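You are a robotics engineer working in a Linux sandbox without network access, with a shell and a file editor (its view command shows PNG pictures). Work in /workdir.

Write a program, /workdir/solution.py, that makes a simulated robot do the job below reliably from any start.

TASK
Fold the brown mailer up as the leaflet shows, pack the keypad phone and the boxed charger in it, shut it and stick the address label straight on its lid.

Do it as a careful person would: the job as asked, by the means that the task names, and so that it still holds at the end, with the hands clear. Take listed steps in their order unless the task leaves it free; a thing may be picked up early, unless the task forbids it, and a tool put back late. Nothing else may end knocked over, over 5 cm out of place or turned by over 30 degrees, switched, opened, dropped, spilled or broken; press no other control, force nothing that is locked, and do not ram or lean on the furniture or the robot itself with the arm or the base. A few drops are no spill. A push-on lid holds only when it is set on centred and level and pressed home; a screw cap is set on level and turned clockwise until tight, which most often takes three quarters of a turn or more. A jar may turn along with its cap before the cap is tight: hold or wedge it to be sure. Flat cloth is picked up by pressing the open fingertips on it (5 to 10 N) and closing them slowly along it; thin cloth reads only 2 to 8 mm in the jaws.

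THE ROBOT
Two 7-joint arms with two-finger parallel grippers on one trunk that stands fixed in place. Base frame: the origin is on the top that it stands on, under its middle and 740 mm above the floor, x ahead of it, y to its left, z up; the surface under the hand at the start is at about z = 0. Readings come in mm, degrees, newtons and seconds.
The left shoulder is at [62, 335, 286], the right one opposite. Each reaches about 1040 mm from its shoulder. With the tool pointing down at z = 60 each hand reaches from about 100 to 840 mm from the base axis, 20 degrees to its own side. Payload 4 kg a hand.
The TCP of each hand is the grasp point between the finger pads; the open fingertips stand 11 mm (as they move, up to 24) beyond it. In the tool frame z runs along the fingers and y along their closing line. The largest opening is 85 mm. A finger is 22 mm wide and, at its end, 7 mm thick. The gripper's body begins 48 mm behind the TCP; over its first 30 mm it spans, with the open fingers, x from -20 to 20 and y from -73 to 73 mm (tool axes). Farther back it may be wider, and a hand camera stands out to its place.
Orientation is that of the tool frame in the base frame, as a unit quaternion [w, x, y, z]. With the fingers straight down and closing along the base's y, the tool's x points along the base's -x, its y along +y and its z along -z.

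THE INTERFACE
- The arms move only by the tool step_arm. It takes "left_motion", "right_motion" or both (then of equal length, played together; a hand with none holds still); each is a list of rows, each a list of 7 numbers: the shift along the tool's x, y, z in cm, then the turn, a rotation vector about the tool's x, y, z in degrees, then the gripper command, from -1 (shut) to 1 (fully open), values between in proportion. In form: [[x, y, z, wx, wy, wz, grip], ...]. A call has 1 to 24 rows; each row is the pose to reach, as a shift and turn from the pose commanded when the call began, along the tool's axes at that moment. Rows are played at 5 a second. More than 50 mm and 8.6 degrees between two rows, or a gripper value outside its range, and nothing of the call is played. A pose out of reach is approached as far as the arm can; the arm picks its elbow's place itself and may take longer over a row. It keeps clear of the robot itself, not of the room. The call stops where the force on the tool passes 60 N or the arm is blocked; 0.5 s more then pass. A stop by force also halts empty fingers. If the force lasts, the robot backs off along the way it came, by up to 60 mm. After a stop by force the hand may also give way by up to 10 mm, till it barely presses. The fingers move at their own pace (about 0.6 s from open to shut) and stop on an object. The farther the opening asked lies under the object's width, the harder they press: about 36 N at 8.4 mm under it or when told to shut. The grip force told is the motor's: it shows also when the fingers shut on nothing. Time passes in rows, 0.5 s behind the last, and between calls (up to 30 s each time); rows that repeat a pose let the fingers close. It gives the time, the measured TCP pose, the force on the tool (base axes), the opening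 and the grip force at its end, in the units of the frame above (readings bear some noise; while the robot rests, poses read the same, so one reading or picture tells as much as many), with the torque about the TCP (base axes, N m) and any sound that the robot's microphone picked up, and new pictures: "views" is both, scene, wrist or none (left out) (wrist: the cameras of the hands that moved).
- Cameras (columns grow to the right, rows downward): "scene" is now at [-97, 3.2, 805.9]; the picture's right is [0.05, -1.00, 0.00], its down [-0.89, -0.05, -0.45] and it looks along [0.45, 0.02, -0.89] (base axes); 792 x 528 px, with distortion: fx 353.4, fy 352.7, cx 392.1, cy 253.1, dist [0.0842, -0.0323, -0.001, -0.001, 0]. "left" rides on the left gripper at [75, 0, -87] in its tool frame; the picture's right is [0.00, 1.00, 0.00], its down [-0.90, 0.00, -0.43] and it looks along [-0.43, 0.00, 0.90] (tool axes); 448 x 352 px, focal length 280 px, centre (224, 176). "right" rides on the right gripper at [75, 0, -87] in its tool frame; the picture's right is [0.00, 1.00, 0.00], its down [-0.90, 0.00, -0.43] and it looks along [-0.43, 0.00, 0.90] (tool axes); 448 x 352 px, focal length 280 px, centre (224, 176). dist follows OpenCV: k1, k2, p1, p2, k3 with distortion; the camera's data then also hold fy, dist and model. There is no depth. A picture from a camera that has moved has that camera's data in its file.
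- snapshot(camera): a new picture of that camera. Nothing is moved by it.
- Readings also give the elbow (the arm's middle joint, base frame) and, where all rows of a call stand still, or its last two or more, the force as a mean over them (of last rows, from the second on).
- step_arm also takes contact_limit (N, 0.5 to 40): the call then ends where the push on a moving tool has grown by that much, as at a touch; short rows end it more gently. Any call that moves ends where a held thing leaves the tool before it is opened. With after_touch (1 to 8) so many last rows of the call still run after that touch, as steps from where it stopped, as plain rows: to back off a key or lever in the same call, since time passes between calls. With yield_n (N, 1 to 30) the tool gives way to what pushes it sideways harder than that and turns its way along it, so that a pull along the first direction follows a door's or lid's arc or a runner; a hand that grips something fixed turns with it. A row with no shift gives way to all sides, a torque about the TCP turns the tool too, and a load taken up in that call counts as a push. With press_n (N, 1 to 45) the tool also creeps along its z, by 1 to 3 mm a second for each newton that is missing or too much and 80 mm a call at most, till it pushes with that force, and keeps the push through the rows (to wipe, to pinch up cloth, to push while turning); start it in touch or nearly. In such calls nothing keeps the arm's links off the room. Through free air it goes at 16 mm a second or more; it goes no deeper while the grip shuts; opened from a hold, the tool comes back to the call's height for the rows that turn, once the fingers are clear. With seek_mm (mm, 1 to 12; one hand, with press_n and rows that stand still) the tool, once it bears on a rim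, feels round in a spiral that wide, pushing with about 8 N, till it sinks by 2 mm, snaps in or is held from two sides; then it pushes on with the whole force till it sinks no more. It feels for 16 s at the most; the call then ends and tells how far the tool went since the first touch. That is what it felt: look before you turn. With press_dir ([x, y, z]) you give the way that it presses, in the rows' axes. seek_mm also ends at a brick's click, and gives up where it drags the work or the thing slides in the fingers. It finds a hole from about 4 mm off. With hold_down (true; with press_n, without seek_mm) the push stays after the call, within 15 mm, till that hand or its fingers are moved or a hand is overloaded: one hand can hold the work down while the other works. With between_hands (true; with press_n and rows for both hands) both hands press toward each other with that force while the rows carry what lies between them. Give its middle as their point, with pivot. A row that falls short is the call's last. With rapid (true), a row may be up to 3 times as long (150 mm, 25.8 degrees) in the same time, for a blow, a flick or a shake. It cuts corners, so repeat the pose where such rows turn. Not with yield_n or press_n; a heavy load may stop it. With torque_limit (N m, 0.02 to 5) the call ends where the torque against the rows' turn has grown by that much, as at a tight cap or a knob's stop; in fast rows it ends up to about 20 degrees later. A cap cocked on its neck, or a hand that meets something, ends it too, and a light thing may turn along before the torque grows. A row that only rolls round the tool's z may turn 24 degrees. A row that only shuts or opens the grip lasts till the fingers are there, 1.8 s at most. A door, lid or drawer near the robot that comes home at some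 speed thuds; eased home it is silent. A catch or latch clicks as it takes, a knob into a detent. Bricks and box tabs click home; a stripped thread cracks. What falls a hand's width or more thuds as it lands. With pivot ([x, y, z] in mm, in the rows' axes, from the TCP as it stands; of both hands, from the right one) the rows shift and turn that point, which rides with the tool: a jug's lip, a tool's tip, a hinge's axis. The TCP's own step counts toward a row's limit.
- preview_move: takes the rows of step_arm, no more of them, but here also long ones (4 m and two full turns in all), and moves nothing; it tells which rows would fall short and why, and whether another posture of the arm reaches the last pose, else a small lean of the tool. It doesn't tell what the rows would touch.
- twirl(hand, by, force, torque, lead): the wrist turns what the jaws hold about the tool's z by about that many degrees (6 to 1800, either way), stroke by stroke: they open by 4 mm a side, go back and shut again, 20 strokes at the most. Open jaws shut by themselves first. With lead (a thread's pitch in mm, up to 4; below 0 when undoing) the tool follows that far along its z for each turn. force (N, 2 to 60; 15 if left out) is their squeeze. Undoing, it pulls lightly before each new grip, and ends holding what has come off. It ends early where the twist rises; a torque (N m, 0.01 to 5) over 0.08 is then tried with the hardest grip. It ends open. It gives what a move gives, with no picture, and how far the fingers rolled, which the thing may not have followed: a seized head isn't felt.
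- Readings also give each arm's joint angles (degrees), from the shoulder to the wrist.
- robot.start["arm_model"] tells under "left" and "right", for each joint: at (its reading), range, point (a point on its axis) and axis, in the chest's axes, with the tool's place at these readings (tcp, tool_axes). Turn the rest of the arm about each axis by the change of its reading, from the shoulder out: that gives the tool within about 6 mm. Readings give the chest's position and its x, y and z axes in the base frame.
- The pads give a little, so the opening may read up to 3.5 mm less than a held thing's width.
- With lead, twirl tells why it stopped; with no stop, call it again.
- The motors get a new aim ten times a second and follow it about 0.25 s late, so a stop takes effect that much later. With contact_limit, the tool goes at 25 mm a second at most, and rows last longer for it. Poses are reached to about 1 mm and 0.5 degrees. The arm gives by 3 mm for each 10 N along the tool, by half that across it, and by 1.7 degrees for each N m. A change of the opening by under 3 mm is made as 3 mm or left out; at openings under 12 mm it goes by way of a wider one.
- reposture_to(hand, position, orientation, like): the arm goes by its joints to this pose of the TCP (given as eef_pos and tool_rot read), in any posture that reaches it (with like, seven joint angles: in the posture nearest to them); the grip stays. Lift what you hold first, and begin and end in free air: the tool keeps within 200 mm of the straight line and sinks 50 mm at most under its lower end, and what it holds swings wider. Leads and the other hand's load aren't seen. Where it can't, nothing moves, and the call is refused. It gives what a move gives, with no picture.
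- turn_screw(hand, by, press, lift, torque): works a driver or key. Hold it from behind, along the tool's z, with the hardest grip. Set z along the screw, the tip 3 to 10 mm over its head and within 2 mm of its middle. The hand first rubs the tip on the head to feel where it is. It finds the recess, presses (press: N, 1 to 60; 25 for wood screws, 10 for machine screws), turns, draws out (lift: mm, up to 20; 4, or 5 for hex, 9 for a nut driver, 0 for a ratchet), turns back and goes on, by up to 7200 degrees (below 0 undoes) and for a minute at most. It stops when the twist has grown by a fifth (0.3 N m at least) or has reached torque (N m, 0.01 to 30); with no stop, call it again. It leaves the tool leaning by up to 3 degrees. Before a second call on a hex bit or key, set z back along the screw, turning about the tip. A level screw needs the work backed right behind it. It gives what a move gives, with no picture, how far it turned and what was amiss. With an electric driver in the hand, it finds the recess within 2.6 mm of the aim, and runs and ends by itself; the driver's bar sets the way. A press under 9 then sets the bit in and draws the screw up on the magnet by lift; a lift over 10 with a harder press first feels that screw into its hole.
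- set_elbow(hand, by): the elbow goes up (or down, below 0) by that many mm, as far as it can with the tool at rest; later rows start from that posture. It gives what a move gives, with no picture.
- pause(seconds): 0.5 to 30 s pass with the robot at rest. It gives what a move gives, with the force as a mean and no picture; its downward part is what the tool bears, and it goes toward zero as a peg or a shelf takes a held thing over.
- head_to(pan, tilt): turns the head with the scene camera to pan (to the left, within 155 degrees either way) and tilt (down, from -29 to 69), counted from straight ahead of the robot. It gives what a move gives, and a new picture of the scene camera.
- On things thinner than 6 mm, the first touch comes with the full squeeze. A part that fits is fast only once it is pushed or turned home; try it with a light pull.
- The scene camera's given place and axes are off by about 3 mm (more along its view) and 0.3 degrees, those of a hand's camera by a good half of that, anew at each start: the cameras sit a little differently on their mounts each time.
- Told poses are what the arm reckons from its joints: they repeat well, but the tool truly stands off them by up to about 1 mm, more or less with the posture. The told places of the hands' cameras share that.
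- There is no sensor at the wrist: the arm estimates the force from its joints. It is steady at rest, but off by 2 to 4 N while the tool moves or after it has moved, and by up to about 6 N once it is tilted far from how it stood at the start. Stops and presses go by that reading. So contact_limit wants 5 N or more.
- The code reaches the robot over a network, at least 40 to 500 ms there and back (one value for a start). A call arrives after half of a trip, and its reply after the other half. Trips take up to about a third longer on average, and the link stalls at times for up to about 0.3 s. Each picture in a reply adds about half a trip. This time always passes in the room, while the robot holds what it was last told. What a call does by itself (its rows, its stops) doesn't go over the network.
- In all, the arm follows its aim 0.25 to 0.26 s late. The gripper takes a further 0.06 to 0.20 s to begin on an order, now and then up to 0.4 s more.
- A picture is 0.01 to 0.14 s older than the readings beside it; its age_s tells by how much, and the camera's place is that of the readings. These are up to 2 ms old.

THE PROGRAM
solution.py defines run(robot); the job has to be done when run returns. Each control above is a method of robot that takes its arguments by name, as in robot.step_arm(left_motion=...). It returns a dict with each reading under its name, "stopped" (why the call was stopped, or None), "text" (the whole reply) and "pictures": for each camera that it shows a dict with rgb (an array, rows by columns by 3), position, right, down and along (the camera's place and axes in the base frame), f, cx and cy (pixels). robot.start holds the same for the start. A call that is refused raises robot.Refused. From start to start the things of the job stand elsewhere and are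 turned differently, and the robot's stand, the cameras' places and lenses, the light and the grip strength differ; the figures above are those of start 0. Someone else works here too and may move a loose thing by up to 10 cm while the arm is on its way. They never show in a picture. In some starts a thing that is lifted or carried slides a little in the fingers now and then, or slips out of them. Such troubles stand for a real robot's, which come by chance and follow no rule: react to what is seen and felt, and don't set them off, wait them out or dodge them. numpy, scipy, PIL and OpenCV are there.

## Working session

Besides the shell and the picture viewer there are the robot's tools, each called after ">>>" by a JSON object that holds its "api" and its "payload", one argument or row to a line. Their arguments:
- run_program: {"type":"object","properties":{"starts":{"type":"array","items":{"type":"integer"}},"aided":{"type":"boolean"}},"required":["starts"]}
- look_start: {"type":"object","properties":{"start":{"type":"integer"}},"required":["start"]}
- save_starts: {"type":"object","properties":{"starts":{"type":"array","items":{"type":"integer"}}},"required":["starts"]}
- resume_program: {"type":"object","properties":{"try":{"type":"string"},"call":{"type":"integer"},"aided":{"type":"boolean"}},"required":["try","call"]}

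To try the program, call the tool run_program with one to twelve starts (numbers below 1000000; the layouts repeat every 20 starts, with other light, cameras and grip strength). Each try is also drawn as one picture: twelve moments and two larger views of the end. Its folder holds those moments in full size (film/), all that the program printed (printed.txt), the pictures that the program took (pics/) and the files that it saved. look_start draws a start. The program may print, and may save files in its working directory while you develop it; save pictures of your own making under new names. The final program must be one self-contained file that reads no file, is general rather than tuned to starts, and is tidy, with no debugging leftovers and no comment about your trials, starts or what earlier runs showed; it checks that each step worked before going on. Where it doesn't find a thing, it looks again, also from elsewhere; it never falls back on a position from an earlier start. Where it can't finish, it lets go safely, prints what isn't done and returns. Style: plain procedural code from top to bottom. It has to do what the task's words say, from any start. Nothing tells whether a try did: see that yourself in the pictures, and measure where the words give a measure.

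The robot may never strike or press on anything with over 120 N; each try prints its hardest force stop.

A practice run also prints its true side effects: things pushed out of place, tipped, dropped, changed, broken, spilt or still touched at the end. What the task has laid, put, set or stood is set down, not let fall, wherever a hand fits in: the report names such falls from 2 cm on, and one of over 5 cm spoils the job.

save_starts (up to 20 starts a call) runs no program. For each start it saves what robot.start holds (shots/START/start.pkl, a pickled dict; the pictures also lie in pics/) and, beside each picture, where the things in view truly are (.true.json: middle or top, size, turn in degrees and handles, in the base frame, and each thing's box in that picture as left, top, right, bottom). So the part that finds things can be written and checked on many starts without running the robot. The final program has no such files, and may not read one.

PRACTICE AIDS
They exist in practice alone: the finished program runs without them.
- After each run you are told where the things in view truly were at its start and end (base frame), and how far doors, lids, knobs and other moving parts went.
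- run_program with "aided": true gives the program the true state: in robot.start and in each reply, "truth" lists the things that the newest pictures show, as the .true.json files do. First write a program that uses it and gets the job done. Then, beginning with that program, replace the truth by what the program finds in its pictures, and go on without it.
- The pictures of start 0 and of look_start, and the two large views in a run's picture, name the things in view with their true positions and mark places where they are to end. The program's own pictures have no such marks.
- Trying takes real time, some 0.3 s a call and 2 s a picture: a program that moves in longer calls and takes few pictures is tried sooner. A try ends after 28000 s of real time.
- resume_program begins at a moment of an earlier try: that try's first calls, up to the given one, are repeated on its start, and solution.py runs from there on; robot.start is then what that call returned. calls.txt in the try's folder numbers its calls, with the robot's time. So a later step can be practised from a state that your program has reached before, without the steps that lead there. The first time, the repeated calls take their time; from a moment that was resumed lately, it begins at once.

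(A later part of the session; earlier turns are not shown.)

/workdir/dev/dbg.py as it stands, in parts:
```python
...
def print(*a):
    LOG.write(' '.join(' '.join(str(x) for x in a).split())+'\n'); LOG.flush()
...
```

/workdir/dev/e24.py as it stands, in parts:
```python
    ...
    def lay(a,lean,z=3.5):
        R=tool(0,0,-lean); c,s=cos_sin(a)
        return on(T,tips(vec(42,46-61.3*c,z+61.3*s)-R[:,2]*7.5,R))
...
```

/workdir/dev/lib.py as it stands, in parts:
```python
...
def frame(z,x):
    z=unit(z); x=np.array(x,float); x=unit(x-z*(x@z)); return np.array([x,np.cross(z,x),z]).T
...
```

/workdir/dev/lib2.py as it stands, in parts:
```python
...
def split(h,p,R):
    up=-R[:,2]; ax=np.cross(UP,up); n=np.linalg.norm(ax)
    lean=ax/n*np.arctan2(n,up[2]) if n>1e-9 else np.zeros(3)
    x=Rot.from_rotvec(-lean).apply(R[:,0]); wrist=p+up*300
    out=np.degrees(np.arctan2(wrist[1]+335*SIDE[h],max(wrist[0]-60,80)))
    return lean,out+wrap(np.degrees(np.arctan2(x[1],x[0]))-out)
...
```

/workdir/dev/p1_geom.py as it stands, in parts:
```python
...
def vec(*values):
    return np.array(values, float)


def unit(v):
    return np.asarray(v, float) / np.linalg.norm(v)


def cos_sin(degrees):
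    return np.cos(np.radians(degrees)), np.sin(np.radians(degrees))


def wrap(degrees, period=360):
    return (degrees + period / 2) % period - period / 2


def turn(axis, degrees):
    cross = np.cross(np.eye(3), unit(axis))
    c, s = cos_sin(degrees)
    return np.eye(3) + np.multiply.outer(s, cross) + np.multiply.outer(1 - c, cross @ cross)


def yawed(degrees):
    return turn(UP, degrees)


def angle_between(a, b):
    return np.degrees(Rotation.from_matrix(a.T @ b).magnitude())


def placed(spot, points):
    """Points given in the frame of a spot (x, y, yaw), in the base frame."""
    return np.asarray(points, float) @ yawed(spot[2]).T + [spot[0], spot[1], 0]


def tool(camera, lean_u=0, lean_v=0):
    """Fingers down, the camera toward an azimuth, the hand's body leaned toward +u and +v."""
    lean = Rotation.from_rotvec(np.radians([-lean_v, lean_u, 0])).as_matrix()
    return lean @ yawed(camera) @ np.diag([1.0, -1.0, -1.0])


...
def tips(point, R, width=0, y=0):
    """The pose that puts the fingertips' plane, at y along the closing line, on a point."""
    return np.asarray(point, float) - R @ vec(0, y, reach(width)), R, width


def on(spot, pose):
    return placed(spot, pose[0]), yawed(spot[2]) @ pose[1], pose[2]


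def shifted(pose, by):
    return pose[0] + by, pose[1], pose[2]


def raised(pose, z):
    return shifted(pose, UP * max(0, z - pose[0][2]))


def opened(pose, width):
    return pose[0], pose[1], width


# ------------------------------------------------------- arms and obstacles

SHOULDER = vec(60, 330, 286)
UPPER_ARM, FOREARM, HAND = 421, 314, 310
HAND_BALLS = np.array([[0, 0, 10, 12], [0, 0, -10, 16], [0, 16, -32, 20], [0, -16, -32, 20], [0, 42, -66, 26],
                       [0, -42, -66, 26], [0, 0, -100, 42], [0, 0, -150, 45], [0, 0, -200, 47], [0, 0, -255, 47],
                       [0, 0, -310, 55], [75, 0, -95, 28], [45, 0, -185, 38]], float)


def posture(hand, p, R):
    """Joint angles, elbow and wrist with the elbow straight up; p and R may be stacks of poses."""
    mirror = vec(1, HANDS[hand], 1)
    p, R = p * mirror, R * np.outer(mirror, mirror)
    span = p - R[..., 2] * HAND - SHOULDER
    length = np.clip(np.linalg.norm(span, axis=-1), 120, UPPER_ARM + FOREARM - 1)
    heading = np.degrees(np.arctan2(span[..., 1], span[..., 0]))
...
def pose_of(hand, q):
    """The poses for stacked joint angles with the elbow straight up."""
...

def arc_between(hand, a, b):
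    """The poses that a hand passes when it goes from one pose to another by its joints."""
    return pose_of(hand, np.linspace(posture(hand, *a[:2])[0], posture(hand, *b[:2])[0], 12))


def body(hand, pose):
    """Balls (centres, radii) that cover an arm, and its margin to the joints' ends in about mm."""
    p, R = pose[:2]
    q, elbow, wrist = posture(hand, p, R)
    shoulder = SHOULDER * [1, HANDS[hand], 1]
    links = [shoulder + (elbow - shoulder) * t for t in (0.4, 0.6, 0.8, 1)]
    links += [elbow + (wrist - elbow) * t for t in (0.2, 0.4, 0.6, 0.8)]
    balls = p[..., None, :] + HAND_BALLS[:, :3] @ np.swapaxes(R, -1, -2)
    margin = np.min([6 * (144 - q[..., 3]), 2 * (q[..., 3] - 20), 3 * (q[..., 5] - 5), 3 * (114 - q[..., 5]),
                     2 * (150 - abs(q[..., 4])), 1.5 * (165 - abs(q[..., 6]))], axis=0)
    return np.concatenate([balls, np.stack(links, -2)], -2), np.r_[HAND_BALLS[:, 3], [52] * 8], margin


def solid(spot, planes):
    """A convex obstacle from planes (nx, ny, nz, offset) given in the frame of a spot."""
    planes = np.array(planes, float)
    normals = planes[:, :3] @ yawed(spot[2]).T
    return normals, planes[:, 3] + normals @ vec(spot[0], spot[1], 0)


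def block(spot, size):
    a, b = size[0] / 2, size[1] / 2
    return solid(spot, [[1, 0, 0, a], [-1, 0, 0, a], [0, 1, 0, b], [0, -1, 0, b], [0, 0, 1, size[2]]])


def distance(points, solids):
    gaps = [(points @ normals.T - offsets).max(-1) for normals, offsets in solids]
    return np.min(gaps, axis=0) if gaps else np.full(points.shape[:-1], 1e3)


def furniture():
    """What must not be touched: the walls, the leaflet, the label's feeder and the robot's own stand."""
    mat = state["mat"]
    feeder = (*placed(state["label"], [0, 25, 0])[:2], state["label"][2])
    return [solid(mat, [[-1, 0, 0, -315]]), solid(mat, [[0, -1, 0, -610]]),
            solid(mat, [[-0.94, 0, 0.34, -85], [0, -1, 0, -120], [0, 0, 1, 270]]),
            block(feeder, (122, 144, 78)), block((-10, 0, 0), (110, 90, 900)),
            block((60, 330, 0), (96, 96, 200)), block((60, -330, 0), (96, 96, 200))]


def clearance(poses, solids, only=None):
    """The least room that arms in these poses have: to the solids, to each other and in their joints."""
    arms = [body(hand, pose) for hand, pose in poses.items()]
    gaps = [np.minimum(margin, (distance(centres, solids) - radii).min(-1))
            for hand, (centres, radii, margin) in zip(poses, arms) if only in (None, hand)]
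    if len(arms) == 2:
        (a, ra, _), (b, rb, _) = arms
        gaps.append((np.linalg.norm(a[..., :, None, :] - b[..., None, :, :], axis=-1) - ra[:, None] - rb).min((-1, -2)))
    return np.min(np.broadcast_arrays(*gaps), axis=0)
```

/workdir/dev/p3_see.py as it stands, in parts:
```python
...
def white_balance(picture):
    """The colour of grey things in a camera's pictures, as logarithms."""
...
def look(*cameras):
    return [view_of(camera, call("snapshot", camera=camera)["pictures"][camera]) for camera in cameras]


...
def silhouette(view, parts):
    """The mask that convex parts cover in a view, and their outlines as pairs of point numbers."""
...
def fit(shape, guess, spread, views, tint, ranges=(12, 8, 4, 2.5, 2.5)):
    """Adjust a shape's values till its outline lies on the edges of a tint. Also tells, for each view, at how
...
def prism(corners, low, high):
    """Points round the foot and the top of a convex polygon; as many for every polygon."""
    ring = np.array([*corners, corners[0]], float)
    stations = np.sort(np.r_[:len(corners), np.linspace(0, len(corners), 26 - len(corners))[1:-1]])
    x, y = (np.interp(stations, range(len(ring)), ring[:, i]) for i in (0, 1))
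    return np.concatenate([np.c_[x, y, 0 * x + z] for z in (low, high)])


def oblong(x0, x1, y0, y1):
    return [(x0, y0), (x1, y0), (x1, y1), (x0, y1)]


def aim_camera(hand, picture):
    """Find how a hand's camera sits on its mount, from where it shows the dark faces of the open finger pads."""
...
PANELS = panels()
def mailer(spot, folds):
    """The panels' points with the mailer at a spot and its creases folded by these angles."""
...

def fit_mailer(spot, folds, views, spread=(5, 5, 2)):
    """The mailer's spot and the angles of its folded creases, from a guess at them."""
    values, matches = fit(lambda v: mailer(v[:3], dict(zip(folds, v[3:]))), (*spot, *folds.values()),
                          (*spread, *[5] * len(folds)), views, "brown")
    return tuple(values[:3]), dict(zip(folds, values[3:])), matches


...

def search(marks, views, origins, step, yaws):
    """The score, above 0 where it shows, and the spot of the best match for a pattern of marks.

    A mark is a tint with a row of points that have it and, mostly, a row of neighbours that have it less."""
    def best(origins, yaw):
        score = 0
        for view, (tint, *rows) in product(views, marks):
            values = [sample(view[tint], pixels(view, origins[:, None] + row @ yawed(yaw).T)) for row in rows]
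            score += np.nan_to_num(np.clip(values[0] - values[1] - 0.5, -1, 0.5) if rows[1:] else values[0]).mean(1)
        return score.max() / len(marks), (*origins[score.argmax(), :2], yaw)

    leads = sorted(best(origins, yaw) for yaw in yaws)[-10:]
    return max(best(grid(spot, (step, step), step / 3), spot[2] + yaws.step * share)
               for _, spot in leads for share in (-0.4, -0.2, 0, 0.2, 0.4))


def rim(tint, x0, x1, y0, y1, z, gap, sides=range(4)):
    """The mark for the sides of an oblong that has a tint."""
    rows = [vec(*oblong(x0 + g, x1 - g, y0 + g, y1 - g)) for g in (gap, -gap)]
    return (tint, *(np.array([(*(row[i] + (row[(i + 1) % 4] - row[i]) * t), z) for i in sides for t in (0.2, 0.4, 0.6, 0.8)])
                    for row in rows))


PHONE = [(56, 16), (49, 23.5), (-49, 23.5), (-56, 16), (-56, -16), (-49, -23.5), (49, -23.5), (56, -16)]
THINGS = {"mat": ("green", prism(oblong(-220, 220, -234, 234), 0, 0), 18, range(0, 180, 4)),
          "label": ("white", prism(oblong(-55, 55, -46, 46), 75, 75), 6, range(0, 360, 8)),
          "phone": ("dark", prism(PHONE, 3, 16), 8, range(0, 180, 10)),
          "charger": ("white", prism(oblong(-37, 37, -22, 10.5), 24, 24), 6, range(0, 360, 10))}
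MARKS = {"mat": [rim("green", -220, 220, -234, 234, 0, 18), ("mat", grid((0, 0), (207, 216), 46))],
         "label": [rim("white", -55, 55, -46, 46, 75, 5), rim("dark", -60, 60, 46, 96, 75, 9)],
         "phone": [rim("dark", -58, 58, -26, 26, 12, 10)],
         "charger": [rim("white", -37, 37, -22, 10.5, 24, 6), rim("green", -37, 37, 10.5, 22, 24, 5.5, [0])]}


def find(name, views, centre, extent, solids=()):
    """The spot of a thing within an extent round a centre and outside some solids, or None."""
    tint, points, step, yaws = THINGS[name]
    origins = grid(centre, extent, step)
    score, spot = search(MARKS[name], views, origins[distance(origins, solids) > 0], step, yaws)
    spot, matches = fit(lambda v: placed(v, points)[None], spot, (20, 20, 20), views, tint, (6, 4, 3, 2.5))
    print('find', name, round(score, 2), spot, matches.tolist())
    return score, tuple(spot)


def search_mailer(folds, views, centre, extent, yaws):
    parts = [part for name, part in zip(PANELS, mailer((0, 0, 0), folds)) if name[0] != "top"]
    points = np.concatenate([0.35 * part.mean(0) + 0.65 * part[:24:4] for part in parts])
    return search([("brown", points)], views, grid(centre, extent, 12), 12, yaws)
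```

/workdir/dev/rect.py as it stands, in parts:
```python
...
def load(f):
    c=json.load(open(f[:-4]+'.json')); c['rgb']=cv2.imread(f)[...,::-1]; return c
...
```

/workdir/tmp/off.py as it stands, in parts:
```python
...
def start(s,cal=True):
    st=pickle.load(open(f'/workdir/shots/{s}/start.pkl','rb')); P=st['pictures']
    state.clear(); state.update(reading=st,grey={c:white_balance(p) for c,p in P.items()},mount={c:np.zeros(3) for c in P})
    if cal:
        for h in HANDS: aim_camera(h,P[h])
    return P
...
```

```bash
cd /workdir; mkdir -p old1; cp dev/p*.py dev/dbg.py old1/
cat > dev/p0_head.py <<'EOF'
"""Fold a mailer from its flat blank, pack a phone and a charger in it, shut it and label it.

Lengths are in mm and angles in degrees. A pose is (position, rotation matrix, opening). A spot is (x, y, yaw) on
the table. In the mailer's frame u runs along its front wall and v toward its lid; a side is the sign of u.
"""
from itertools import permutations, product

import cv2
import numpy as np
from scipy.spatial.transform import Rotation

UP = np.array([0.0, 0.0, 1.0])
HANDS = {"left": 1, "right": -1}
OTHER = {"left": "right", "right": "left"}
SIZES = {"phone": (112, 47, 16), "charger": (74, 44, 24)}

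state = {}


class Trouble(Exception):
    """A step did not go as it should."""


def check(condition, complaint):
    if not condition:
        raise Trouble(complaint)
EOF
python - <<'EOF'
import re
s=open('/workdir/dev/p1_geom.py').read()
s=s.replace('''def tool(camera, lean_u''','''def within(spot, points):
    """Points given in the base frame, in the frame of a spot."""
    return (np.asarray(points, float) - [spot[0], spot[1], 0]) @ yawed(spot[2])


def grid(centre, extent, step):
    xs, ys = np.meshgrid(*(centre[i] + np.arange(-extent[i], extent[i] + 1.0, step) for i in (0, 1)))
    return np.c_[xs.ravel(), ys.ravel(), 0 * xs.ravel()]


def tool(camera, lean_u''')
s=s.replace('''    return pose[0], pose[1], width

''','''    return pose[0], pose[1], width


def swung(pose, point, axis, degrees):
    """A pose turned about an axis through a point."""
    T = turn(axis, degrees)
    return point + T @ (pose[0] - point), T @ pose[1], pose[2]


def blend(a, b, t):
    spin = Rotation.from_matrix(a[1].T @ b[1]).as_rotvec()
    return a[0] + (b[0] - a[0]) * t, a[1] @ Rotation.from_rotvec(spin * t).as_matrix(), a[2] + (b[2] - a[2]) * t


def stacked(poses, axis=0):
    return [np.expand_dims(np.array(part), axis) for part in zip(*poses)]

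''')
a=s.index('def arc_between'); b=s.index('def body')
s=s[:a]+s[b:]
a=s.index('def furniture'); b=s.index('def clearance')
s=s[:a]+'''def walls(mat):
    """The two walls and the leaflet in their corner, from the spot of the green mat."""
    return [solid(mat, [[-1, 0, 0, -315]]), solid(mat, [[0, -1, 0, -610]]),
            solid(mat, [[-0.94, 0, 0.34, -85], [0, -1, 0, -120], [0, 0, 1, 270]])]


def furniture(feeder=True):
    """What must not be touched: the walls, the leaflet, the robot's own stand and the label's feeder."""
    solids = state["walls"] + [block((-10, 0, 0), (110, 90, 900))]
    solids += [block((60, 330 * side, 0), (96, 96, 200)) for side in (1, -1)]
    if feeder and "label" in state:
        solids.append(block((*placed(state["label"], [0, 25, 0])[:2], state["label"][2]), (122, 144, 78)))
    return solids


def loose():
    """The names of the things that lie on the table, waiting to be packed."""
    return [name for name in SIZES if name in state and name not in state["packed"]]


def loose_solids(but=None):
    return [block(state[name], SIZES[name]) for name in loose() if name != but]


'''+s[b:]
s+='''

def room_at(origins, yaw, outline, stances, solids):
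    """The least room for an outline and for stances (hand, pose) in its frame, at each of many origins."""
    turning = yawed(yaw)
    gaps = [distance(origins[:, None] + outline @ turning.T, solids).min(1)]
    gaps += [clearance({hand: (origins + turning @ pose[0], turning @ pose[1])}, solids) for hand, pose in stances]
    return np.min(gaps, axis=0)
'''
open('/workdir/dev/p1_geom.py','w').write(s)
EOF
cat > dev/p2_move.py <<'EOF'


# -------------------------------------------------------------------- motion

def call(control, **arguments):
    try:
        reply = getattr(state["robot"], control)(**arguments)
    except state["robot"].Refused as refusal:
        raise Trouble(str(refusal))
    if "left_eef_pos" in reply:
        state["reading"] = reply
    state["clicks"] += reply["text"].count("click")
    return reply


def pause(seconds):
    call("pause", seconds=seconds)


def measured(hand):
    w, x, y, z = state["reading"][hand + "_tool_rot"]
    return vec(*state["reading"][hand + "_eef_pos"]), Rotation.from_quat([x, y, z, w]).as_matrix()


def force(hand):
    return vec(*state["reading"][hand + "_force"])


def width(hand):
    return state["reading"][hand + "_width"]


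def aim(hand):
    """The pose and opening that the hand was last told."""
    return state["aim"][hand]


def row(start, pose):
    shift = start[1].T @ (pose[0] - start[0]) / 10
    spin = np.degrees(Rotation.from_matrix(start[1].T @ pose[1]).as_rotvec())
    return [*map(float, shift), *map(float, spin), float(np.clip(pose[2] / 42.5 - 1, -1, 1))]


def move(ways, mm=45, degrees=8, may_stop=False, **options):
    """Take each hand through its list of poses, in step with the other. Tells whether a touch stopped it."""
    paths = {hand: [aim(hand)] for hand in ways}
    for k in range(max(map(len, ways.values()))):
        legs = {hand: (paths[hand][-1], way[min(k, len(way) - 1)]) for hand, way in ways.items()}
        count = max(max(np.linalg.norm(b[0] - a[0]) / mm, angle_between(a[1], b[1]) / degrees) for a, b in legs.values())
        count = max(1, int(np.ceil(count - 1e-6)))
        for hand, (a, b) in legs.items():
            paths[hand] += [blend(a, b, (i + 1) / count) for i in range(count)]
    for first in range(1, max(map(len, paths.values())), 24):
        parts = {hand: path[first:first + 24] for hand, path in paths.items()}
        reply = call("step_arm", **{hand + "_motion": [row(aim(hand), pose) for pose in part]
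                                    for hand, part in parts.items()}, **options)
        stopped = reply["stopped"] or ("a pose was out of reach" if "out of reach" in reply["text"] else "")
        for hand, part in parts.items():
            state["aim"][hand] = (*measured(hand), part[-1][2]) if stopped else part[-1]
        if "left the tool" in stopped and not state["load"]:
            done = first + int(reply["text"].split("stopped in row ")[1].split()[0]) - 1
            return move({hand: path[done:] for hand, path in paths.items()}, mm, degrees, may_stop, **options)
        if stopped:
            check(may_stop, stopped)
            return True
    return False


def fly(ways):
    move(ways, mm=75, degrees=12, rapid=True)


def swing(hand, pose):
    """Go by the joints to a pose, with the elbow up."""
    x, y, z, w = map(float, Rotation.from_matrix(pose[1]).as_quat())
    reply = call("reposture_to", hand=hand, position=[float(v) for v in pose[0]], orientation=[w, x, y, z],
                 like=[float(v) for v in posture(hand, *pose[:2])[0]])
    state["aim"][hand] = (*(measured(hand) if reply["stopped"] else pose[:2]), aim(hand)[2])
    check(not reply["stopped"], reply["stopped"])


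def ceiling():
    """The height at which the hands pass over the mailer and the feeder, with what they carry."""
    hanging = {None: 0, "phone": 15, "charger": 15, "label": 60}[state["load"] and state["load"][1]]
    return max(80, mailer((0, 0, 0), state["folds"])[..., 2].max()) + 25 + hanging


def high(pose):
    lowest = ((pose[0] + HAND_BALLS[:, :3] @ pose[1].T)[:, 2] - HAND_BALLS[:, 3]).min()
    return shifted(pose, UP * max(0, ceiling() - lowest))


def azimuth(pose):
    """The side of the hand on which its camera stands."""
    return np.degrees(np.arctan2(pose[1][1, 0], pose[1][0, 0]))


def rolls_far(a, b):
    return abs(np.degrees(Rotation.from_matrix(a[1].T @ b[1]).as_rotvec()[2])) > 35


def passed(hand, a, b):
    """The poses between two others: by the joints where the tool rolls far, else in a straight line."""
    if rolls_far(a, b):
        return list(zip(*pose_of(hand, np.linspace(posture(hand, *a[:2])[0], posture(hand, *b[:2])[0], 14)[1:]), [0] * 13))
    return [blend(a, b, t) for t in np.linspace(0, 1, 10)[1:]]


def route(hand, start, goal, other):
    """The room on the best way from one high pose to another past the other hand, and that way."""
    def room(way):
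        poses = [pose for a, b in zip([start] + way, way) for pose in passed(hand, a, b)]
        return min(clearance({hand: stacked(poses), OTHER[hand]: other}, solids, only=hand).min(), enough)

    solids = furniture() + [solid((0, 0, 0), [[0, 0, 1, ceiling() - 45]])]
    enough = min(25, clearance({hand: stacked([start, goal]), OTHER[hand]: other}, solids, only=hand).min() - 2)
    if room([goal]) >= enough:
        return enough, [goal]
    middle = blend(start, goal, 0.5)
    vias = [high((point + UP * z, tool(camera), start[2])) for point in grid((340, 200 * HANDS[hand]), (110, 240), 110)
            for z in (230, 340) for camera in (azimuth(start), azimuth(goal), 0)]
    vias += [shifted(pose, UP * z) for z in (0, 70, 150) for pose in (middle, (goal[0], *start[1:]), (start[0], *goal[1:]))]
    via = max(vias, key=lambda via: room([via, goal]) - np.linalg.norm(via[0] - middle[0]) / 60
              - (angle_between(start[1], via[1]) + angle_between(via[1], goal[1])) / 60)
    return max(((room(way), way) for way in ([goal], [via, goal])), key=lambda option: option[0])


def cross(hand, way):
    for pose in way:
        if rolls_far(aim(hand), pose):
            swing(hand, pose)
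        else:
            fly({hand: [opened(pose, aim(hand)[2])]})
            if np.linalg.norm(posture(hand, *pose[:2])[1] - state["reading"][hand + "_elbow"]) > 70:
                swing(hand, pose)


def routes(goals):
    """The order in which the hands best cross to their goals, as (room, hand, way) for each."""
    def in_order(order):
        poses, plan = {hand: aim(hand) for hand in HANDS}, []
        for hand in order:
            room, way = route(hand, poses[hand], high(goals[hand]), poses[OTHER[hand]])
            plan.append((room, hand, way))
            poses[hand] = way[-1]
        return plan

    return max(map(in_order, permutations(goals)), key=lambda plan: min(room - 2 * len(way) for room, _, way in plan))


def fly_if_apart(goals):
    ways = {hand: [goal] for hand, goal in goals.items()
            if np.linalg.norm(goal[0] - aim(hand)[0]) + angle_between(goal[1], aim(hand)[1]) + abs(goal[2] - aim(hand)[2]) > 1}
    if ways:
        fly(ways)


def travel(goals):
    """Lift the hands, take them across one after the other and come down on the goals."""
    fly_if_apart({hand: high(aim(hand)) for hand in goals})
    plan = routes(goals)
    if len(plan) == 2 and min(plan)[0] < 5:
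        make_way(plan[0][1], [goals[plan[0][1]]])
        plan = routes(goals)
    check(min(plan)[0] > -25, "there is no clear way for the arm")
    for _, hand, way in plan:
        if np.linalg.norm(way[-1][0] - aim(hand)[0]) + angle_between(way[-1][1], aim(hand)[1]) > 1:
            cross(hand, way)
    fly_if_apart(goals)


def perch(hand, near, busy=()):
    """A high waiting pose near a point, clear of the furniture, of the other hand and of its poses to come."""
    places = [(point + UP * z, tool(camera), 0) for point in grid(near, (180, 180), 45) for z in (255, 330)
              for camera in (0, azimuth(aim(hand)))]
    room = clearance({hand: stacked(places), OTHER[hand]: stacked([aim(OTHER[hand]), *busy], 1)}, furniture(), only=hand)
    cost = [np.linalg.norm(p - [*near, 255]) / 8 + (angle_between(R, tool(0)) + angle_between(R, aim(hand)[1]) / 2) / 30
            for p, R, _ in places]
    return high(places[np.argmax(np.minimum(room.min(0), 50) - cost)])


def make_way(hand, poses):
    """Take the other hand out of the way of this one's poses to come, unless it is well clear of them."""
    other = OTHER[hand]
    busy = [*poses, *map(high, poses), *passed(hand, high(aim(hand)), high(poses[0]))]
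    fly_if_apart({other: high(aim(other))})
    if clearance({other: aim(other), hand: stacked(busy)}, [], only=other).min() < 35:
        travel({other: perch(other, (330, 340 * HANDS[other]), busy)})


def rest():
    """Bring both hands to where their cameras overlook the work."""
    goals = {}
    for hand, side in HANDS.items():
        goals[hand] = perch(hand, (370, 225 * side), list(goals.values()))
    travel(goals)
EOF
grep -rh "stopped in\|stopped:" runs/*/log.txt | cut -c1-220 | sed -E 's/^#[0-9]+ //; s/[0-9]+/N/g' | sort | uniq -c | sort -rn | head; grep -rh "out of reach" runs/*/log.txt | cut -c1-300 | head -3;  grep -rh "heard" runs/*/log.txt | sed -E 's/^#[0-9]+ //' | sort | uniq -c
```

```text
      3 step_arm ['stopped in row N (right hand): the force on the tool passed its limit at N N (the readings are from after the stop); the commanded pose is now the measured one']
      2 step_arm ['stopped in row N (right hand): the held thing left the tool; the commanded pose is now the measured one']
      2 step_arm ['stopped in row N (left hand): the force on the tool passed its limit at N N (the readings are from after the stop); the commanded pose is now the measured one']
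      1 step_arm ['stopped in row N (left hand): the arm was blocked; the commanded pose is now the measured one']
      1 step_arm ['stopped in row N (left hand): the arm was blocked (hand on something outside); the commanded pose is now the measured one']
      1   STOP stopped in row N (left hand): the force on the tool passed its limit at N N (the readings are from after the stop); the commanded pose is now the measured one
      1   #N TXT ['the left forearm leant on something, up to N N', 'hardest press of base, trunk or arm so far: N N', 'stops so far: N, the hardest at N N', 'stopped in row N (right hand): the force on the tool passed its 
      1   #N TXT ['the left forearm leant on something, up to N N', 'hardest press of base, trunk or arm so far: N N', 'stops so far: N, the hardest at N N', 'stopped in row N (right hand): the force on the tool passed its
      1   #N TXT ['right hand out of reach, approached as far as the arm can: row N (row N: joint N at its end (N is at the shoulder); short by N.N mm and N.N degrees)', 'hardest press of base, trunk or arm so far: N N', 'sto
  #2 TXT ["left hand out of reach, approached as far as the arm can: row 5 (row 5: the arm would meet the robot's body; short by 13.0 mm and 0.0 degrees)"]
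  #15 TXT ['right hand out of reach, approached as far as the arm can: row 7 (row 7: joint 4 at its end (1 is at the shoulder); short by 43.0 mm and 4.0 degrees)']
  #26 TXT ['right hand out of reach, approached as far as the arm can: row 2 (row 2: joint 4 at its end (1 is at the shoulder); short by 6.0 mm and 0.0 degrees)', 'hardest press of base, trunk or arm so far: 162 N', 'stops so far: 3, the hardest at 67 N', 'stopped in row 2 (right hand): the arm was 
      1 ['time: 345.9', 'heard: click, click']
      3 step_arm ['heard: click, click']
```

```bash
cd /workdir; python - <<'EOF'
s=open('dev/p2_move.py').read()
s=s.replace('''if "left the tool" in stopped and not state["load"]:''','''if stopped and "left the tool" in reply["text"] and not state["load"]:''')
s=s.replace('''    hanging = {None: 0, "phone": 15, "charger": 15, "label": 60}[state["load"] and state["load"][1]]
''','''    hanging = {"phone": 15, "charger": 15, "label": 60}.get(state["load"], 0)
''')
open('dev/p2_move.py','w').write(s)
s=open('dev/p3_see.py').read()
a=s.index('def grid('); b=s.index('def search(')
s=s[:a]+s[b:]
a=s.index('def fit_mailer('); b=s.index('def search(')
s=s[:a]+s[b:]
a=s.index('PHONE = [')
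s=s[:a]+'''PHONE = [(56, 16), (49, 23.5), (-49, 23.5), (-56, 16), (-56, -16), (-49, -23.5), (49, -23.5), (56, -16)]
FEEDER_TOP, LID_TOP = 75, 64
LOOKS = {"mat": ("green", prism(oblong(-220, 220, -234, 234), 0, 0), 18, range(0, 180, 4)),
         "label": ("white", prism(oblong(-55, 55, -46, 46), FEEDER_TOP, FEEDER_TOP), 6, range(0, 360, 8)),
         "stuck label": ("white", prism(oblong(-55, 55, -46, 46), LID_TOP, LID_TOP), 6, range(0, 180, 6)),
         "phone": ("dark", prism(PHONE, 3, 16), 8, range(0, 180, 10)),
         "charger": ("white", prism(oblong(-37, 37, -22, 10.5), 24, 24), 6, range(0, 360, 10))}
MARKS = {"mat": [rim("green", -220, 220, -234, 234, 0, 18), ("mat", grid((0, 0), (207, 216), 46))],
         "label": [rim("white", -55, 55, -46, 46, FEEDER_TOP, 5), rim("dark", -60, 60, 46, 96, FEEDER_TOP, 9)],
         "stuck label": [rim("white", -55, 55, -46, 46, LID_TOP, 4)],
         "phone": [rim("dark", -58, 58, -26, 26, 12, 10)],
         "charger": [rim("white", -37, 37, -22, 10.5, 24, 6), rim("green", -37, 37, 10.5, 22, 24, 5.5, [0])]}


def find(name, views, centre, extent, solids=()):
    """The spot of a thing within an extent round a centre and outside some solids, or None."""
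    tint, points, step, yaws = LOOKS[name]
    origins = grid(centre, extent, step)
    score, spot = search(MARKS[name], views, origins[distance(origins, solids) > 0], step, yaws)
    spot, matches = fit(lambda v: placed(v, points)[None], spot, (20, 20, 20), views, tint, (6, 4, 3, 2.5))
    return tuple(spot) if convincing(name, score, matches) else None


def convincing(name, score, matches):
    found, missed = matches.sum(0)
    return score > 0.2 and found > max(20, 2 * missed)


def seek(name, centre, extent):
    """Look for a thing from where the hands are, then from one place after another over the table."""
    places = sorted(grid((340, 80), (100, 500), 200)[:, :2], key=lambda place: np.linalg.norm(place - centre))
    for place in [None] + places[:8]:
        if place is not None:
            hand = "left" if place[1] > 0 else "right"
            make_way(hand, [(vec(*place, 255), tool(0), 0)])
            travel({hand: perch(hand, place)})
        spot = find(name, look(*HANDS, "scene"), centre, extent, furniture(feeder=name != "label"))
        if spot:
            state[name] = spot
            return
    raise Trouble(f"the {name} was not found")


def brown_vote(views, more, less=None):
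    """How far, from -1 to 1, the brown in the pictures bears out one shape against another or against none."""
    votes = []
    for view in views:
        mask = silhouette(view, more)[0]
        weights = 2 * mask - cv2.dilate(mask, np.ones((15, 15))) if less is None else mask - silhouette(view, less)[0]
        votes.append((weights * np.sign(view["brown"] + 0.25))[weights != 0])
    votes = np.concatenate(votes)
    return np.nansum(votes) / max(300, np.count_nonzero(~np.isnan(votes)))


def fit_mailer(views, spread=(5, 5, 2)):
    """Bring the mailer's spot and the angles of its folded creases up to date, with a fold that has just set."""
    folds, hoped = state["folds"], {**state["folds"], **state["pending"]}
    if state["pending"] and brown_vote(views, mailer(state["box"], hoped), mailer(state["box"], folds)) > 0.1:
        folds, state["folds"], state["pending"] = hoped, hoped, {}
    values, matches = fit(lambda v: mailer(v[:3], dict(zip(folds, v[3:]))), (*state["box"], *folds.values()),
                          (*spread, *[5] * len(folds)), views, "brown")
    spot, folds = tuple(values[:3]), dict(zip(folds, values[3:]))
    check(agrees(views, mailer(spot, folds), matches), "the mailer is not where it was")
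    state.update(box=spot, folds=folds)
    parts, scene = mailer(spot, folds), views[-1]
    state["mount"]["scene"] += fit(lambda off: parts - scene["axes"] @ off, (0, 0, 0), (8, 8, 8), [scene], "brown")[0]


def agrees(views, parts, matches):
    found, missed = matches.sum(0)
    return found > max(30, 1.2 * missed) and brown_vote(views, parts) > 0.5


def locate(*hands):
    fit_mailer(look(*hands, "scene"))


def confirm(*hands):
    """Make sure that the pending fold has set."""
    locate(*hands)
    check(not state["pending"], f"the fold did not set: {[*state['pending']]}")


def search_mailer(views):
    parts = [part for name, part in zip(PANELS, mailer((0, 0, 0), state["folds"])) if name[0] != "top"]
    points = np.concatenate([0.35 * part.mean(0) + 0.65 * part[:24:4] for part in parts])
    state["box"] = search([("brown", points)], views, grid((350, 60), (250, 390), 12), 12, range(0, 360, 6))[1]
    fit_mailer(views, (20, 20, 10))
'''
open('dev/p3_see.py','w').write(s)
EOF
cat > dev/p4_fold.py <<'EOF'


# ------------------------------------------------- holding and sliding the card

FRONT, BACK = -90, 90
WALL_REST = 80
ENDS = {"front wall": (-54, -1, 63), "flap": (221.4, 1, 57.6)}


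def box(pose):
    """A pose in the mailer's frame, in the base frame."""
    return on(state["box"], pose)


def angle(panel):
    return state["folds"].get(panel, 0)


def hand_at(side):
    return "left" if side > 0 else "right"


def half_extent(direction, R):
    """How far the shut fingertips reach out from their middle in a direction."""
    return 11 * abs(direction @ R[:, 0]) + 6 * abs(direction @ R[:, 1])


def approach(goals):
    """Bring hands to poses in the mailer's frame, and look whether it still lies where it did."""
    if len(goals) == 1:
        make_way(*[(hand, [box(pose)]) for hand, pose in goals.items()][0])
    before = state["box"]
    travel({hand: box(pose) for hand, pose in goals.items()})
    locate(*goals)
    check(np.hypot(*vec(*before[:2]) - state["box"][:2]) < 15, "the mailer has moved")


def hold_pose(u, v, R, gap=0):
    return tips([u, v, 3 + gap + half_extent(UP, R)], R)


def hold(hand, u, v, R, newtons=35):
    """Press the card down on the table with the shut fingertips."""
    touch = box(hold_pose(u, v, R))
    give = touch[1] @ np.diag([0.25, 0.25, 0.43]) @ touch[1].T @ -UP
    move({hand: [touch, shifted(touch, give * newtons)]}, mm=12)
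    missing = newtons - force(hand)[2]
    if abs(missing) > 8:
        move({hand: [shifted(aim(hand), give * np.clip(missing, -15, 25))]}, mm=6)
    check(force(hand)[2] > newtons / 2, "the holding hand found no support")


def let_go(hand):
    move({hand: [shifted(aim(hand), UP * 26)]}, mm=13)


def end_grip(name, opening, z=28):
    v, way, _ = ENDS[name]
    return tips([0, v + way * min(5, opening), z], tool(0), opening)


def pinch(hand, astride, shut):
    """Come down astride a wall and shut the fingers on it."""
    move({hand: [shifted(astride, -astride[1][:, 2] * 55), astride, opened(shut, astride[2])]}, mm=30)
    move({hand: [shut]})
    check(1 < width(hand) < 6, "the fingers did not close on the card")


def outline(folds):
    """Points round the card, with the room for fingers at its sides."""
    return np.concatenate([mailer((0, 0, 0), folds)[:, 24::4].reshape(-1, 3), [(0, -66, 0)]])


def choose_spot(yaws, points, stances, bonus=lambda origins, yaw: 0):
    """The spot at which the card and the hands' stances have the most room, with its yaw among the first."""
    origins, options = grid((365, 0), (195, 330), 15), []
    for rank, yaw in enumerate(yaws):
        fixed, things = (room_at(origins, yaw, points, stances, solids) for solids in (furniture(), loose_solids()))
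        score = np.minimum(fixed, 35) + 0.15 * np.clip(things, -20, 25) - np.hypot(*(origins - [400, 0, 0]).T[:2]) / 40
        score = score + bonus(origins, yaw) - rank
        options.append((score.max(), (*origins[score.argmax(), :2], yaw)))
    return max(options)[1]


def plan_slide(goal, points, handle):
    """The hand and the row of spots through which the mailer slides best to a goal."""
    start, origins, options = state["box"], grid((365, 0), (195, 330), 15), []
    hops = ((origins[:, None] - origins) ** 2).sum(-1) / 40
    for hand, low in (("left", -215), ("right", -125)):
        first = (start[2] - low) % 360 + low
        yaws = np.r_[[first] * 2, np.linspace(first, goal[2], int(abs(goal[2] - first) // 15) + 2), [goal[2]] * 2]
        stances = [(hand, end_grip(handle, 0)), (hand, end_grip(handle, 0, 100))]
        cost, links = ((origins[:, :2] - start[:2]) ** 2).sum(1) / 40, []
        for yaw in yaws:
            fixed, things = (room_at(origins, yaw, points, stances, solids) for solids in (furniture(), loose_solids()))
            cost = cost + np.maximum(0, 25 - fixed) ** 2 * 4 + np.clip(20 - things, 0, 30) ** 2 / 4
            links.append((cost + hops).argmin(1))
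            reached, cost = cost, (cost + hops).min(1)
        reached = reached + ((origins[:, :2] - goal[:2]) ** 2).sum(1) / 40
        index = [reached.argmin()]
        for link in links[-2::-1]:
            index.insert(0, link[index[0]])
        ends = min(clearance({hand: on(spot, pose)}, furniture()) for spot in (start, goal) for _, pose in stances)
        spots = [(*origins[i, :2], yaw) for i, yaw in zip(index, yaws)] + [goal]
        options.append((reached.min() + max(0, 15 - ends) ** 2 * 20, hand, spots))
    return min(options)[1:]


def slide(goal, handle, stances):
    """Take the mailer by an upright end and slide it to a spot, where the stances must be clear of loose things."""
    points = outline(state["folds"])
    hand, spots = plan_slide(goal, points, handle)
    swept = [placed(spot, points) for spot in spots] + [placed(goal, [pose[0] for _, pose in stances])]
    make_room(np.concatenate(swept))
    make_way(hand, [box(end_grip(handle, 0))] + [on(spot, end_grip(handle, 0)) for spot in spots])
    approach({hand: end_grip(handle, 40, 85)})
    pinch(hand, box(end_grip(handle, 40)), box(end_grip(handle, 0)))
    state["load"] = "mailer"
    move({hand: [on(spot, end_grip(handle, 0, 29)) for spot in spots]}, mm=30, degrees=4)
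    state.update(box=goal, load=None)
    move({hand: [opened(aim(hand), 36)]})
    move({hand: [box(end_grip(handle, 36, 100))]})
    locate(hand)


# ------------------------------------------------------- the ends and the lid

def pusher(hinge, out, degrees, length, overlap, R, opening=0, y=0):
    """The pose in which a fingertip bears on the outside of a panel that stands at an angle."""
    c, s = cos_sin(degrees)
    along, normal, finger = out * c + UP * s, out * s - UP * c, -R[:, 2]
    edge = hinge + along * length + normal * 1.5
    if finger @ normal < 0:
        across = unit(out - finger * (out @ finger))
        point = edge - finger * overlap + across * half_extent(across, R)
    else:
        point = edge - along * overlap + normal * half_extent(normal, R)
    point[2] = max(point[2], 1.5 + half_extent(UP, R))
    return tips(point, R, opening, y)


def on_edge(hinge, out, degrees, radius, R):
    """The pose in which the fingertips' inner corner is on an arc round a crease."""
    c, s = cos_sin(degrees)
    return tips(hinge * [1, 1, 0] + out * (half_extent(out, R) + radius * c) + UP * (radius * s - 2 + half_extent(UP, R)), R)


def peel(hand, hinge, out, length, R):
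    """Lift a flat panel by the friction on its edge, till its crease takes a set. Tells whether the edge held."""
    def at(degrees, squeeze):
        return box(on_edge(hinge, out, degrees, length - squeeze, R))

    def push():
        return (force(hand) - slack) @ yawed(state["box"][2]) @ out

    move({hand: [shifted(at(0, -12), UP * 25), shifted(at(0, -9), UP * 4), at(0, -9)]}, mm=25)
    slack = force(hand)
    move({hand: [at(0, -1), at(0, 8), at(0, 8)]}, mm=12)
    squeeze = 8 + np.clip((15 - push()) / 2.3, -2, 6)
    move({hand: [at(degrees, squeeze) for degrees in range(0, 51, 5)]}, mm=7)
    held = push() > 6
    move({hand: [at(50, -20)]}, mm=15)
    return held


def scoop(hand, hinge, out, length, R, last, overlap=12, dwell=6):
    """Get under a panel that is off the table, push it over to an angle and let the crease set."""
    clear = hinge + out * (length + 24)
    way = [raised(tips(clear, R), aim(hand)[0][2]), tips(clear + UP * (2 + half_extent(UP, R)), R)]
    way += [pusher(hinge, out, a, length, overlap, R) for a in [*range(10, last - 5, 15), last]]
    move({hand: [box(pose) for pose in way]})
    pause(dwell)
    move({hand: [box(pusher(hinge, out, a, length, overlap, R)) for a in np.linspace(last, last / 2, 5)[1:]]})


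def plan_end(name):
    """Choose hands, places and leans for raising an end panel wherever the blank lies."""
    v, way, length = ENDS[name]
    out, options = vec(0, way, 0), []
    for u in (-62, -28, 28, 62):
        hinge = vec(u, v, 1.5)
        holds = [(u, v - 78 * way, tool(camera, 32 * cos_sin(toward)[0], -32 * way * cos_sin(toward)[1]))
                 for toward in (20, 55, 90, 125, 160) for camera in range(0, 360, 30)]
        holding = stacked([box(hold_pose(*h)) for h in holds])
        for worker, camera, lean in product(HANDS, (FRONT, BACK, 0, 180), (0, 20)):
            upright, leaning = tool(camera), tool(camera, 0, lean * way)
            work = [on_edge(hinge, out, 0, length + 12, upright), on_edge(hinge, out, 50, length - 10, upright)]
            work += [pusher(hinge, out, a, length, 12, leaning) for a in (0, 141)]
            poses = {worker: stacked(map(box, work), 1), OTHER[worker]: holding}
            room = clearance(poses, furniture() + loose_solids()).min(0)
            rolls = abs(wrap(camera + state["box"][2])) + np.degrees(np.arccos(holding[1][0, :, 0, 0]))
            score = np.minimum(room, 25) - rolls / 20
            options.append((score.max(), worker, hinge, upright, leaning, holds[score.argmax()]))
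    return max(options, key=lambda option: option[0])


def raise_end(name):
    """Stand up the front wall or the tuck flap, while the other hand holds the blank down."""
    if name in state["folds"]:
        return
    _, worker, hinge, upright, leaning, holding = plan_end(name)
    holder, out, length = OTHER[worker], vec(0, ENDS[name][1], 0), ENDS[name][2]
    approach({holder: hold_pose(*holding, gap=15), worker: shifted(on_edge(hinge, out, 0, length + 15, upright), UP * 45)})
    hold(holder, *holding)
    check(any(peel(worker, hinge, out, length, upright) for _ in range(3)), f"the {name} did not come up")
    state["pending"] = {name: WALL_REST}
    scoop(worker, hinge, out, length, leaning, 141)
    let_go(holder)
    move({worker: [raised(aim(worker), 120)]})
    confirm(worker)


def raise_first_end():
    if not state["folds"]:
        raise_end(max(ENDS, key=lambda name: plan_end(name)[0]))


def slide_for_lid():
    out, flap, wall = vec(0, 1, 0), vec(0, 221.4, 1.5), vec(0, 54, 1.5)
    stances = [("left", on_edge(flap, out, 0, 75, tool(0))), ("right", on_edge(-wall, -out, 0, 80, tool(0))),
               ("left", on_edge(wall, out, 0, 195, tool(0, 0, 25))), ("right", hold_pose(0, 5, tool(0, 0, -8)))]
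    slide(choose_spot((0, -15, 15, -30, 30, -45), outline({}), stances), next(iter(state["folds"])), stances)


def raise_second_end():
    for name in ENDS:
        raise_end(name)


def raise_lid():
    """Lift the lid by its tuck flap till the back wall's crease sets, then push it up from below."""
    def lifted(degrees):
        c, s = cos_sin(degrees)
        R = tool(0, 0, -degrees / 2.5)
        return box(tips(hinge + vec(0, c, s) * 167.4 - R[:, 2] * 26.5, R))

    if "back wall" in state["folds"]:
        return
    hinge, out, holding = vec(0, 54, 1.5), vec(0, 1, 0), (0, 0, tool(0, 0, -10))
    approach({"right": hold_pose(*holding, gap=15), "left": end_grip("flap", 40, 95)})
    hold("right", *holding, 25)
    pinch("left", box(end_grip("flap", 40)), lifted(0))
    move({"left": [lifted(a) for a in (10, 20, 30, 40, 40, 40, 40, 30, 18)]})
    check(width("left") > 1, "the flap slipped")
    move({"left": [opened(lifted(18), 36), shifted(opened(lifted(18), 36), UP * 50)]})
    move({"left": [box(tips([0, 262, 115], tool(0, 0, 25)))]})
    state["pending"] = {"back wall": 32}
    scoop("left", hinge, out, 169, tool(0, 0, 25), 70, overlap=14, dwell=3)
    let_go("right")
    move({"left": [box(tips([0, 250, 170], tool(0, 0, 10)))]})
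    confirm(*HANDS)


def slide_for_sides():
    stances = [(hand_at(side), pose) for side in (1, -1) for pose in (
        tips([258 * side, -4, 7], tool(FRONT, 35 * side)), tips([175 * side, -75, 20], tool(FRONT, 12 * side)),
        tips([180 * side, 70, 25], tool(FRONT, 48 * side, -8)), tips([200 * side, 140, 128], tool(FRONT, 20 * side)),
        wing_pusher(side, 175, -25, 0), wing_pusher(side, 56, 24, 44), front_grip(-side))]
    points = np.r_[outline(state["folds"]), [(0, 250, 100)]]
    slide(choose_spot((90, 80, 100, 70, 110, 60), points, stances), "front wall", stances)


def fold_back_wall():
    """Push lid and back wall over from behind, so that they spring back to upright."""
    if angle("back wall") > 60:
        return
    side = 1 if state["box"][1] > 0 else -1
    holder, worker = hand_at(side), hand_at(-side)
    holding, R = (185 * side, 15, tool(FRONT, 25 * side)), tool(FRONT, -12 * side)
    hinge, out = vec(-25 * side, 54, 1.5), vec(0, 1, 0)
    approach({holder: hold_pose(*holding, gap=15), worker: pusher(hinge, out, 25, 190, 22, R)})
    hold(holder, *holding, 30)
    state["pending"] = {"back wall": WALL_REST}
    way = [pusher(hinge, out, a, 168, 22, R) for a in (35, 50, 65, 80, 95, 110, 125, 135)]
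    way += [pusher(hinge, out, 134, 168, 116, R)]
    move({worker: [box(pose) for pose in way + [shifted(way[-1], vec(0, -3, -12))]]}, mm=25)
    pause(10)
    way = [pusher(hinge, out, 134, 168, 116, R)] + [pusher(hinge, out, a, 168, 22, R) for a in (130, 110, 95, 82, 70)]
    move({worker: [box(pose) for pose in way + [tips([hinge[0], 130, 215], R)]]}, mm=35)
    let_go(holder)
    confirm(*HANDS)


# ------------------------------------------------------------------ the sides

def front_grip(side, opening=0, z=28):
    """The grip on the front wall that leaves room for work on one side."""
    return tips([-32 * side, -54 - min(5, opening), z], tool(90 + 90 * side, -20 * side), opening)


def ear_pusher(side, end, degrees, R):
    """The pose in which the fingertips bear on an ear (end: -1 front, 1 back) folded in by an angle."""
    c, s = cos_sin(WALL_REST if end > 0 else 90)
    upward, inward, outward = vec(0, end * c, s), vec(0, -end * s, c), vec(side, 0, 0)
    c, s = cos_sin(degrees)
    along, normal = outward * c + inward * s, outward * s - inward * c
    return tips(vec(94.8 * side, 54 * end, 1.5) + upward * (11 + half_extent(UP, R)) + along * 34
                + normal * (1.5 + half_extent(normal, R)), R)


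def look_at_side(side):
    """Stand the working hand beside the mailer, and make sure from there that the pending fold has set."""
    fly({hand_at(side): [box(tips([190 * side, -15, 100], tool(FRONT)))]})
    confirm(*HANDS)


def fold_ear(side, end):
    hand, name = hand_at(side), ("back ear" if end > 0 else "front ear", side)
    if name in state["folds"]:
        return
    R = tool(FRONT, 48 * side, -8) if end > 0 else tool(FRONT, 12 * side, 0)
    start = shifted(ear_pusher(side, end, 0, R), vec(0, 14 * end, 0))
    outside = shifted(start, vec(45 * side, 0, 5))
    beside = shifted(outside, vec(0, -75 * end, 15))
    fly({hand: [box(beside)]})
    state["pending"] = {name: 90}
    way = [outside, start] + [ear_pusher(side, end, a, R) for a in range(0, 161, 20)]
    move({hand: [box(pose) for pose in way]}, mm=25)
    pause(4)
    move({hand: [box(ear_pusher(side, end, a, R)) for a in (135, 110, 85)] + [box(beside)]}, mm=25)
    look_at_side(side)


def roller(side, rise, bend, lean, opening=0):
    """The pose in which the inner finger bears on an inner wall, bent by an angle against the risen outer wall."""
    out, R = vec(side, 0, 0), tool(FRONT, lean * side, -8)
    hinge = vec(98.2 * side, -4, 1.5) + (out * cos_sin(rise)[0] + UP * cos_sin(rise)[1]) * 63.1
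    return pusher(hinge, out, rise + bend, 67, 18, R, opening, y=opening / 2 * np.sign(R[:, 1] @ -out))


def astride(side, inner, outer, z):
    """The pose with the pads at these distances from the mailer's middle, either side of a side wall."""
    return tips([(inner + outer) / 2 * side, -4, z], tool(FRONT, 0, -8), outer - inner)


def raise_side(side):
    """Lift the mailer a little, put a finger under a side wall and push that up till its creases set."""
    if ("outer", side) in state["folds"]:
        return
    hand, holder, hinge = hand_at(side), hand_at(-side), vec(-32 * side, -54, 1.5)
    under = tips([223 * side, -4, 7], tool(FRONT, 35 * side))
    relaxed = swung(front_grip(side), hinge, [1, 0, 0], 16)
    lifted = shifted(swung(relaxed, hinge, [0, 1, 0], -3 * side), UP * 24)
    fly({hand: [box(shifted(under, vec(35 * side, 0, z))) for z in (40, 0)]})
    move({holder: [box(pose) for pose in (front_grip(side), relaxed, lifted)]}, mm=10, degrees=5)
    check(width(holder) > 1, "the front wall slipped")
    move({hand: [box(under)]}, mm=15)
    move({holder: [box(pose) for pose in (relaxed, front_grip(side), front_grip(side, z=20))]}, mm=10, degrees=5)
    state["pending"] = {("outer", side): 25}
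    steps = (4, 20, 35), (14, 26, 35), (28, 32, 35), (42, 38, 30), (58, 42, 22)
    move({hand: [box(roller(side, *step)) for step in steps]}, mm=20)
    pause(2)
    move({hand: [box(pose) for pose in (roller(side, 40, 30, 22), tips([250 * side, 0, 100], tool(FRONT, 22 * side)))]}, mm=30)
    look_at_side(side)


def nudge_back_wall(side):
    """Push the lid's wing from behind, so that the back wall stands as upright as its crease lets it."""
    hand, R = hand_at(side), tool(FRONT, 20 * side)
    fly({hand: [box(tips([u * side, v, 128], R)) for u, v in ((215, 60), (200, 140), (112, 140))]})
    move({hand: [box(tips([112 * side, v, 128], R)) for v in (56, 56, 110)]}, mm=18)
    fly({hand: [box(tips([u * side, v, 128], R)) for u, v in ((200, 125), (215, 60))]})
    state["folds"]["back wall"] = 82


def roll_side(side):
    """Raise an outer wall over the ears, roll its inner wall down against it and press its tabs into their slots."""
    hand, clicks = hand_at(side), state["clicks"]
    fly({hand: [box(tips([250 * side, 0, z], tool(FRONT, 25 * side))) for z in (110, 35)]})
    steps = (20, 15, 25), (32, 25, 25), (46, 35, 25), (60, 40, 20), (72, 42, 14, 20), (84, 44, 7, 40), (93, 48, 0, 62)
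    move({hand: [box(roller(side, *step)) for step in steps]}, mm=25)
    move({hand: [box(roller(side, 93, bend, 0, 62)) for bend in (66, 82)]}, mm=10)
    inward = (53, 113, 59), (54, 104, 49), (60, 102, 38), (69, 101, 29), (77, 100, 24)
    for steps in (inward, [(82, 101, 28)] * 2, [(94.7, 94.7, 31)]):
        move({hand: [box(astride(side, *step)) for step in steps]}, mm=6, may_stop=True)
    rolled = width(hand) < 12
    move({hand: [box(astride(side, 82, 108, 29))]})
    move({hand: [box(astride(side, 82, 108, 78)), box(astride(side, 95, 95, 78))]})
    if rolled:
        move({hand: [box(astride(side, 95, 95, z)) for z in (78, 70)]})
        move({hand: [box(astride(side, 95, 95, 52))]}, mm=5)
        move({hand: [box(astride(side, 95, 95, 85))]}, mm=16)
    check(state["clicks"] > clicks, "the side wall's tabs did not click home")
    state["folds"].update({("outer", side): 90, ("top", side): 87, ("inner", side): 92, "front wall": 90, "back wall": 88})
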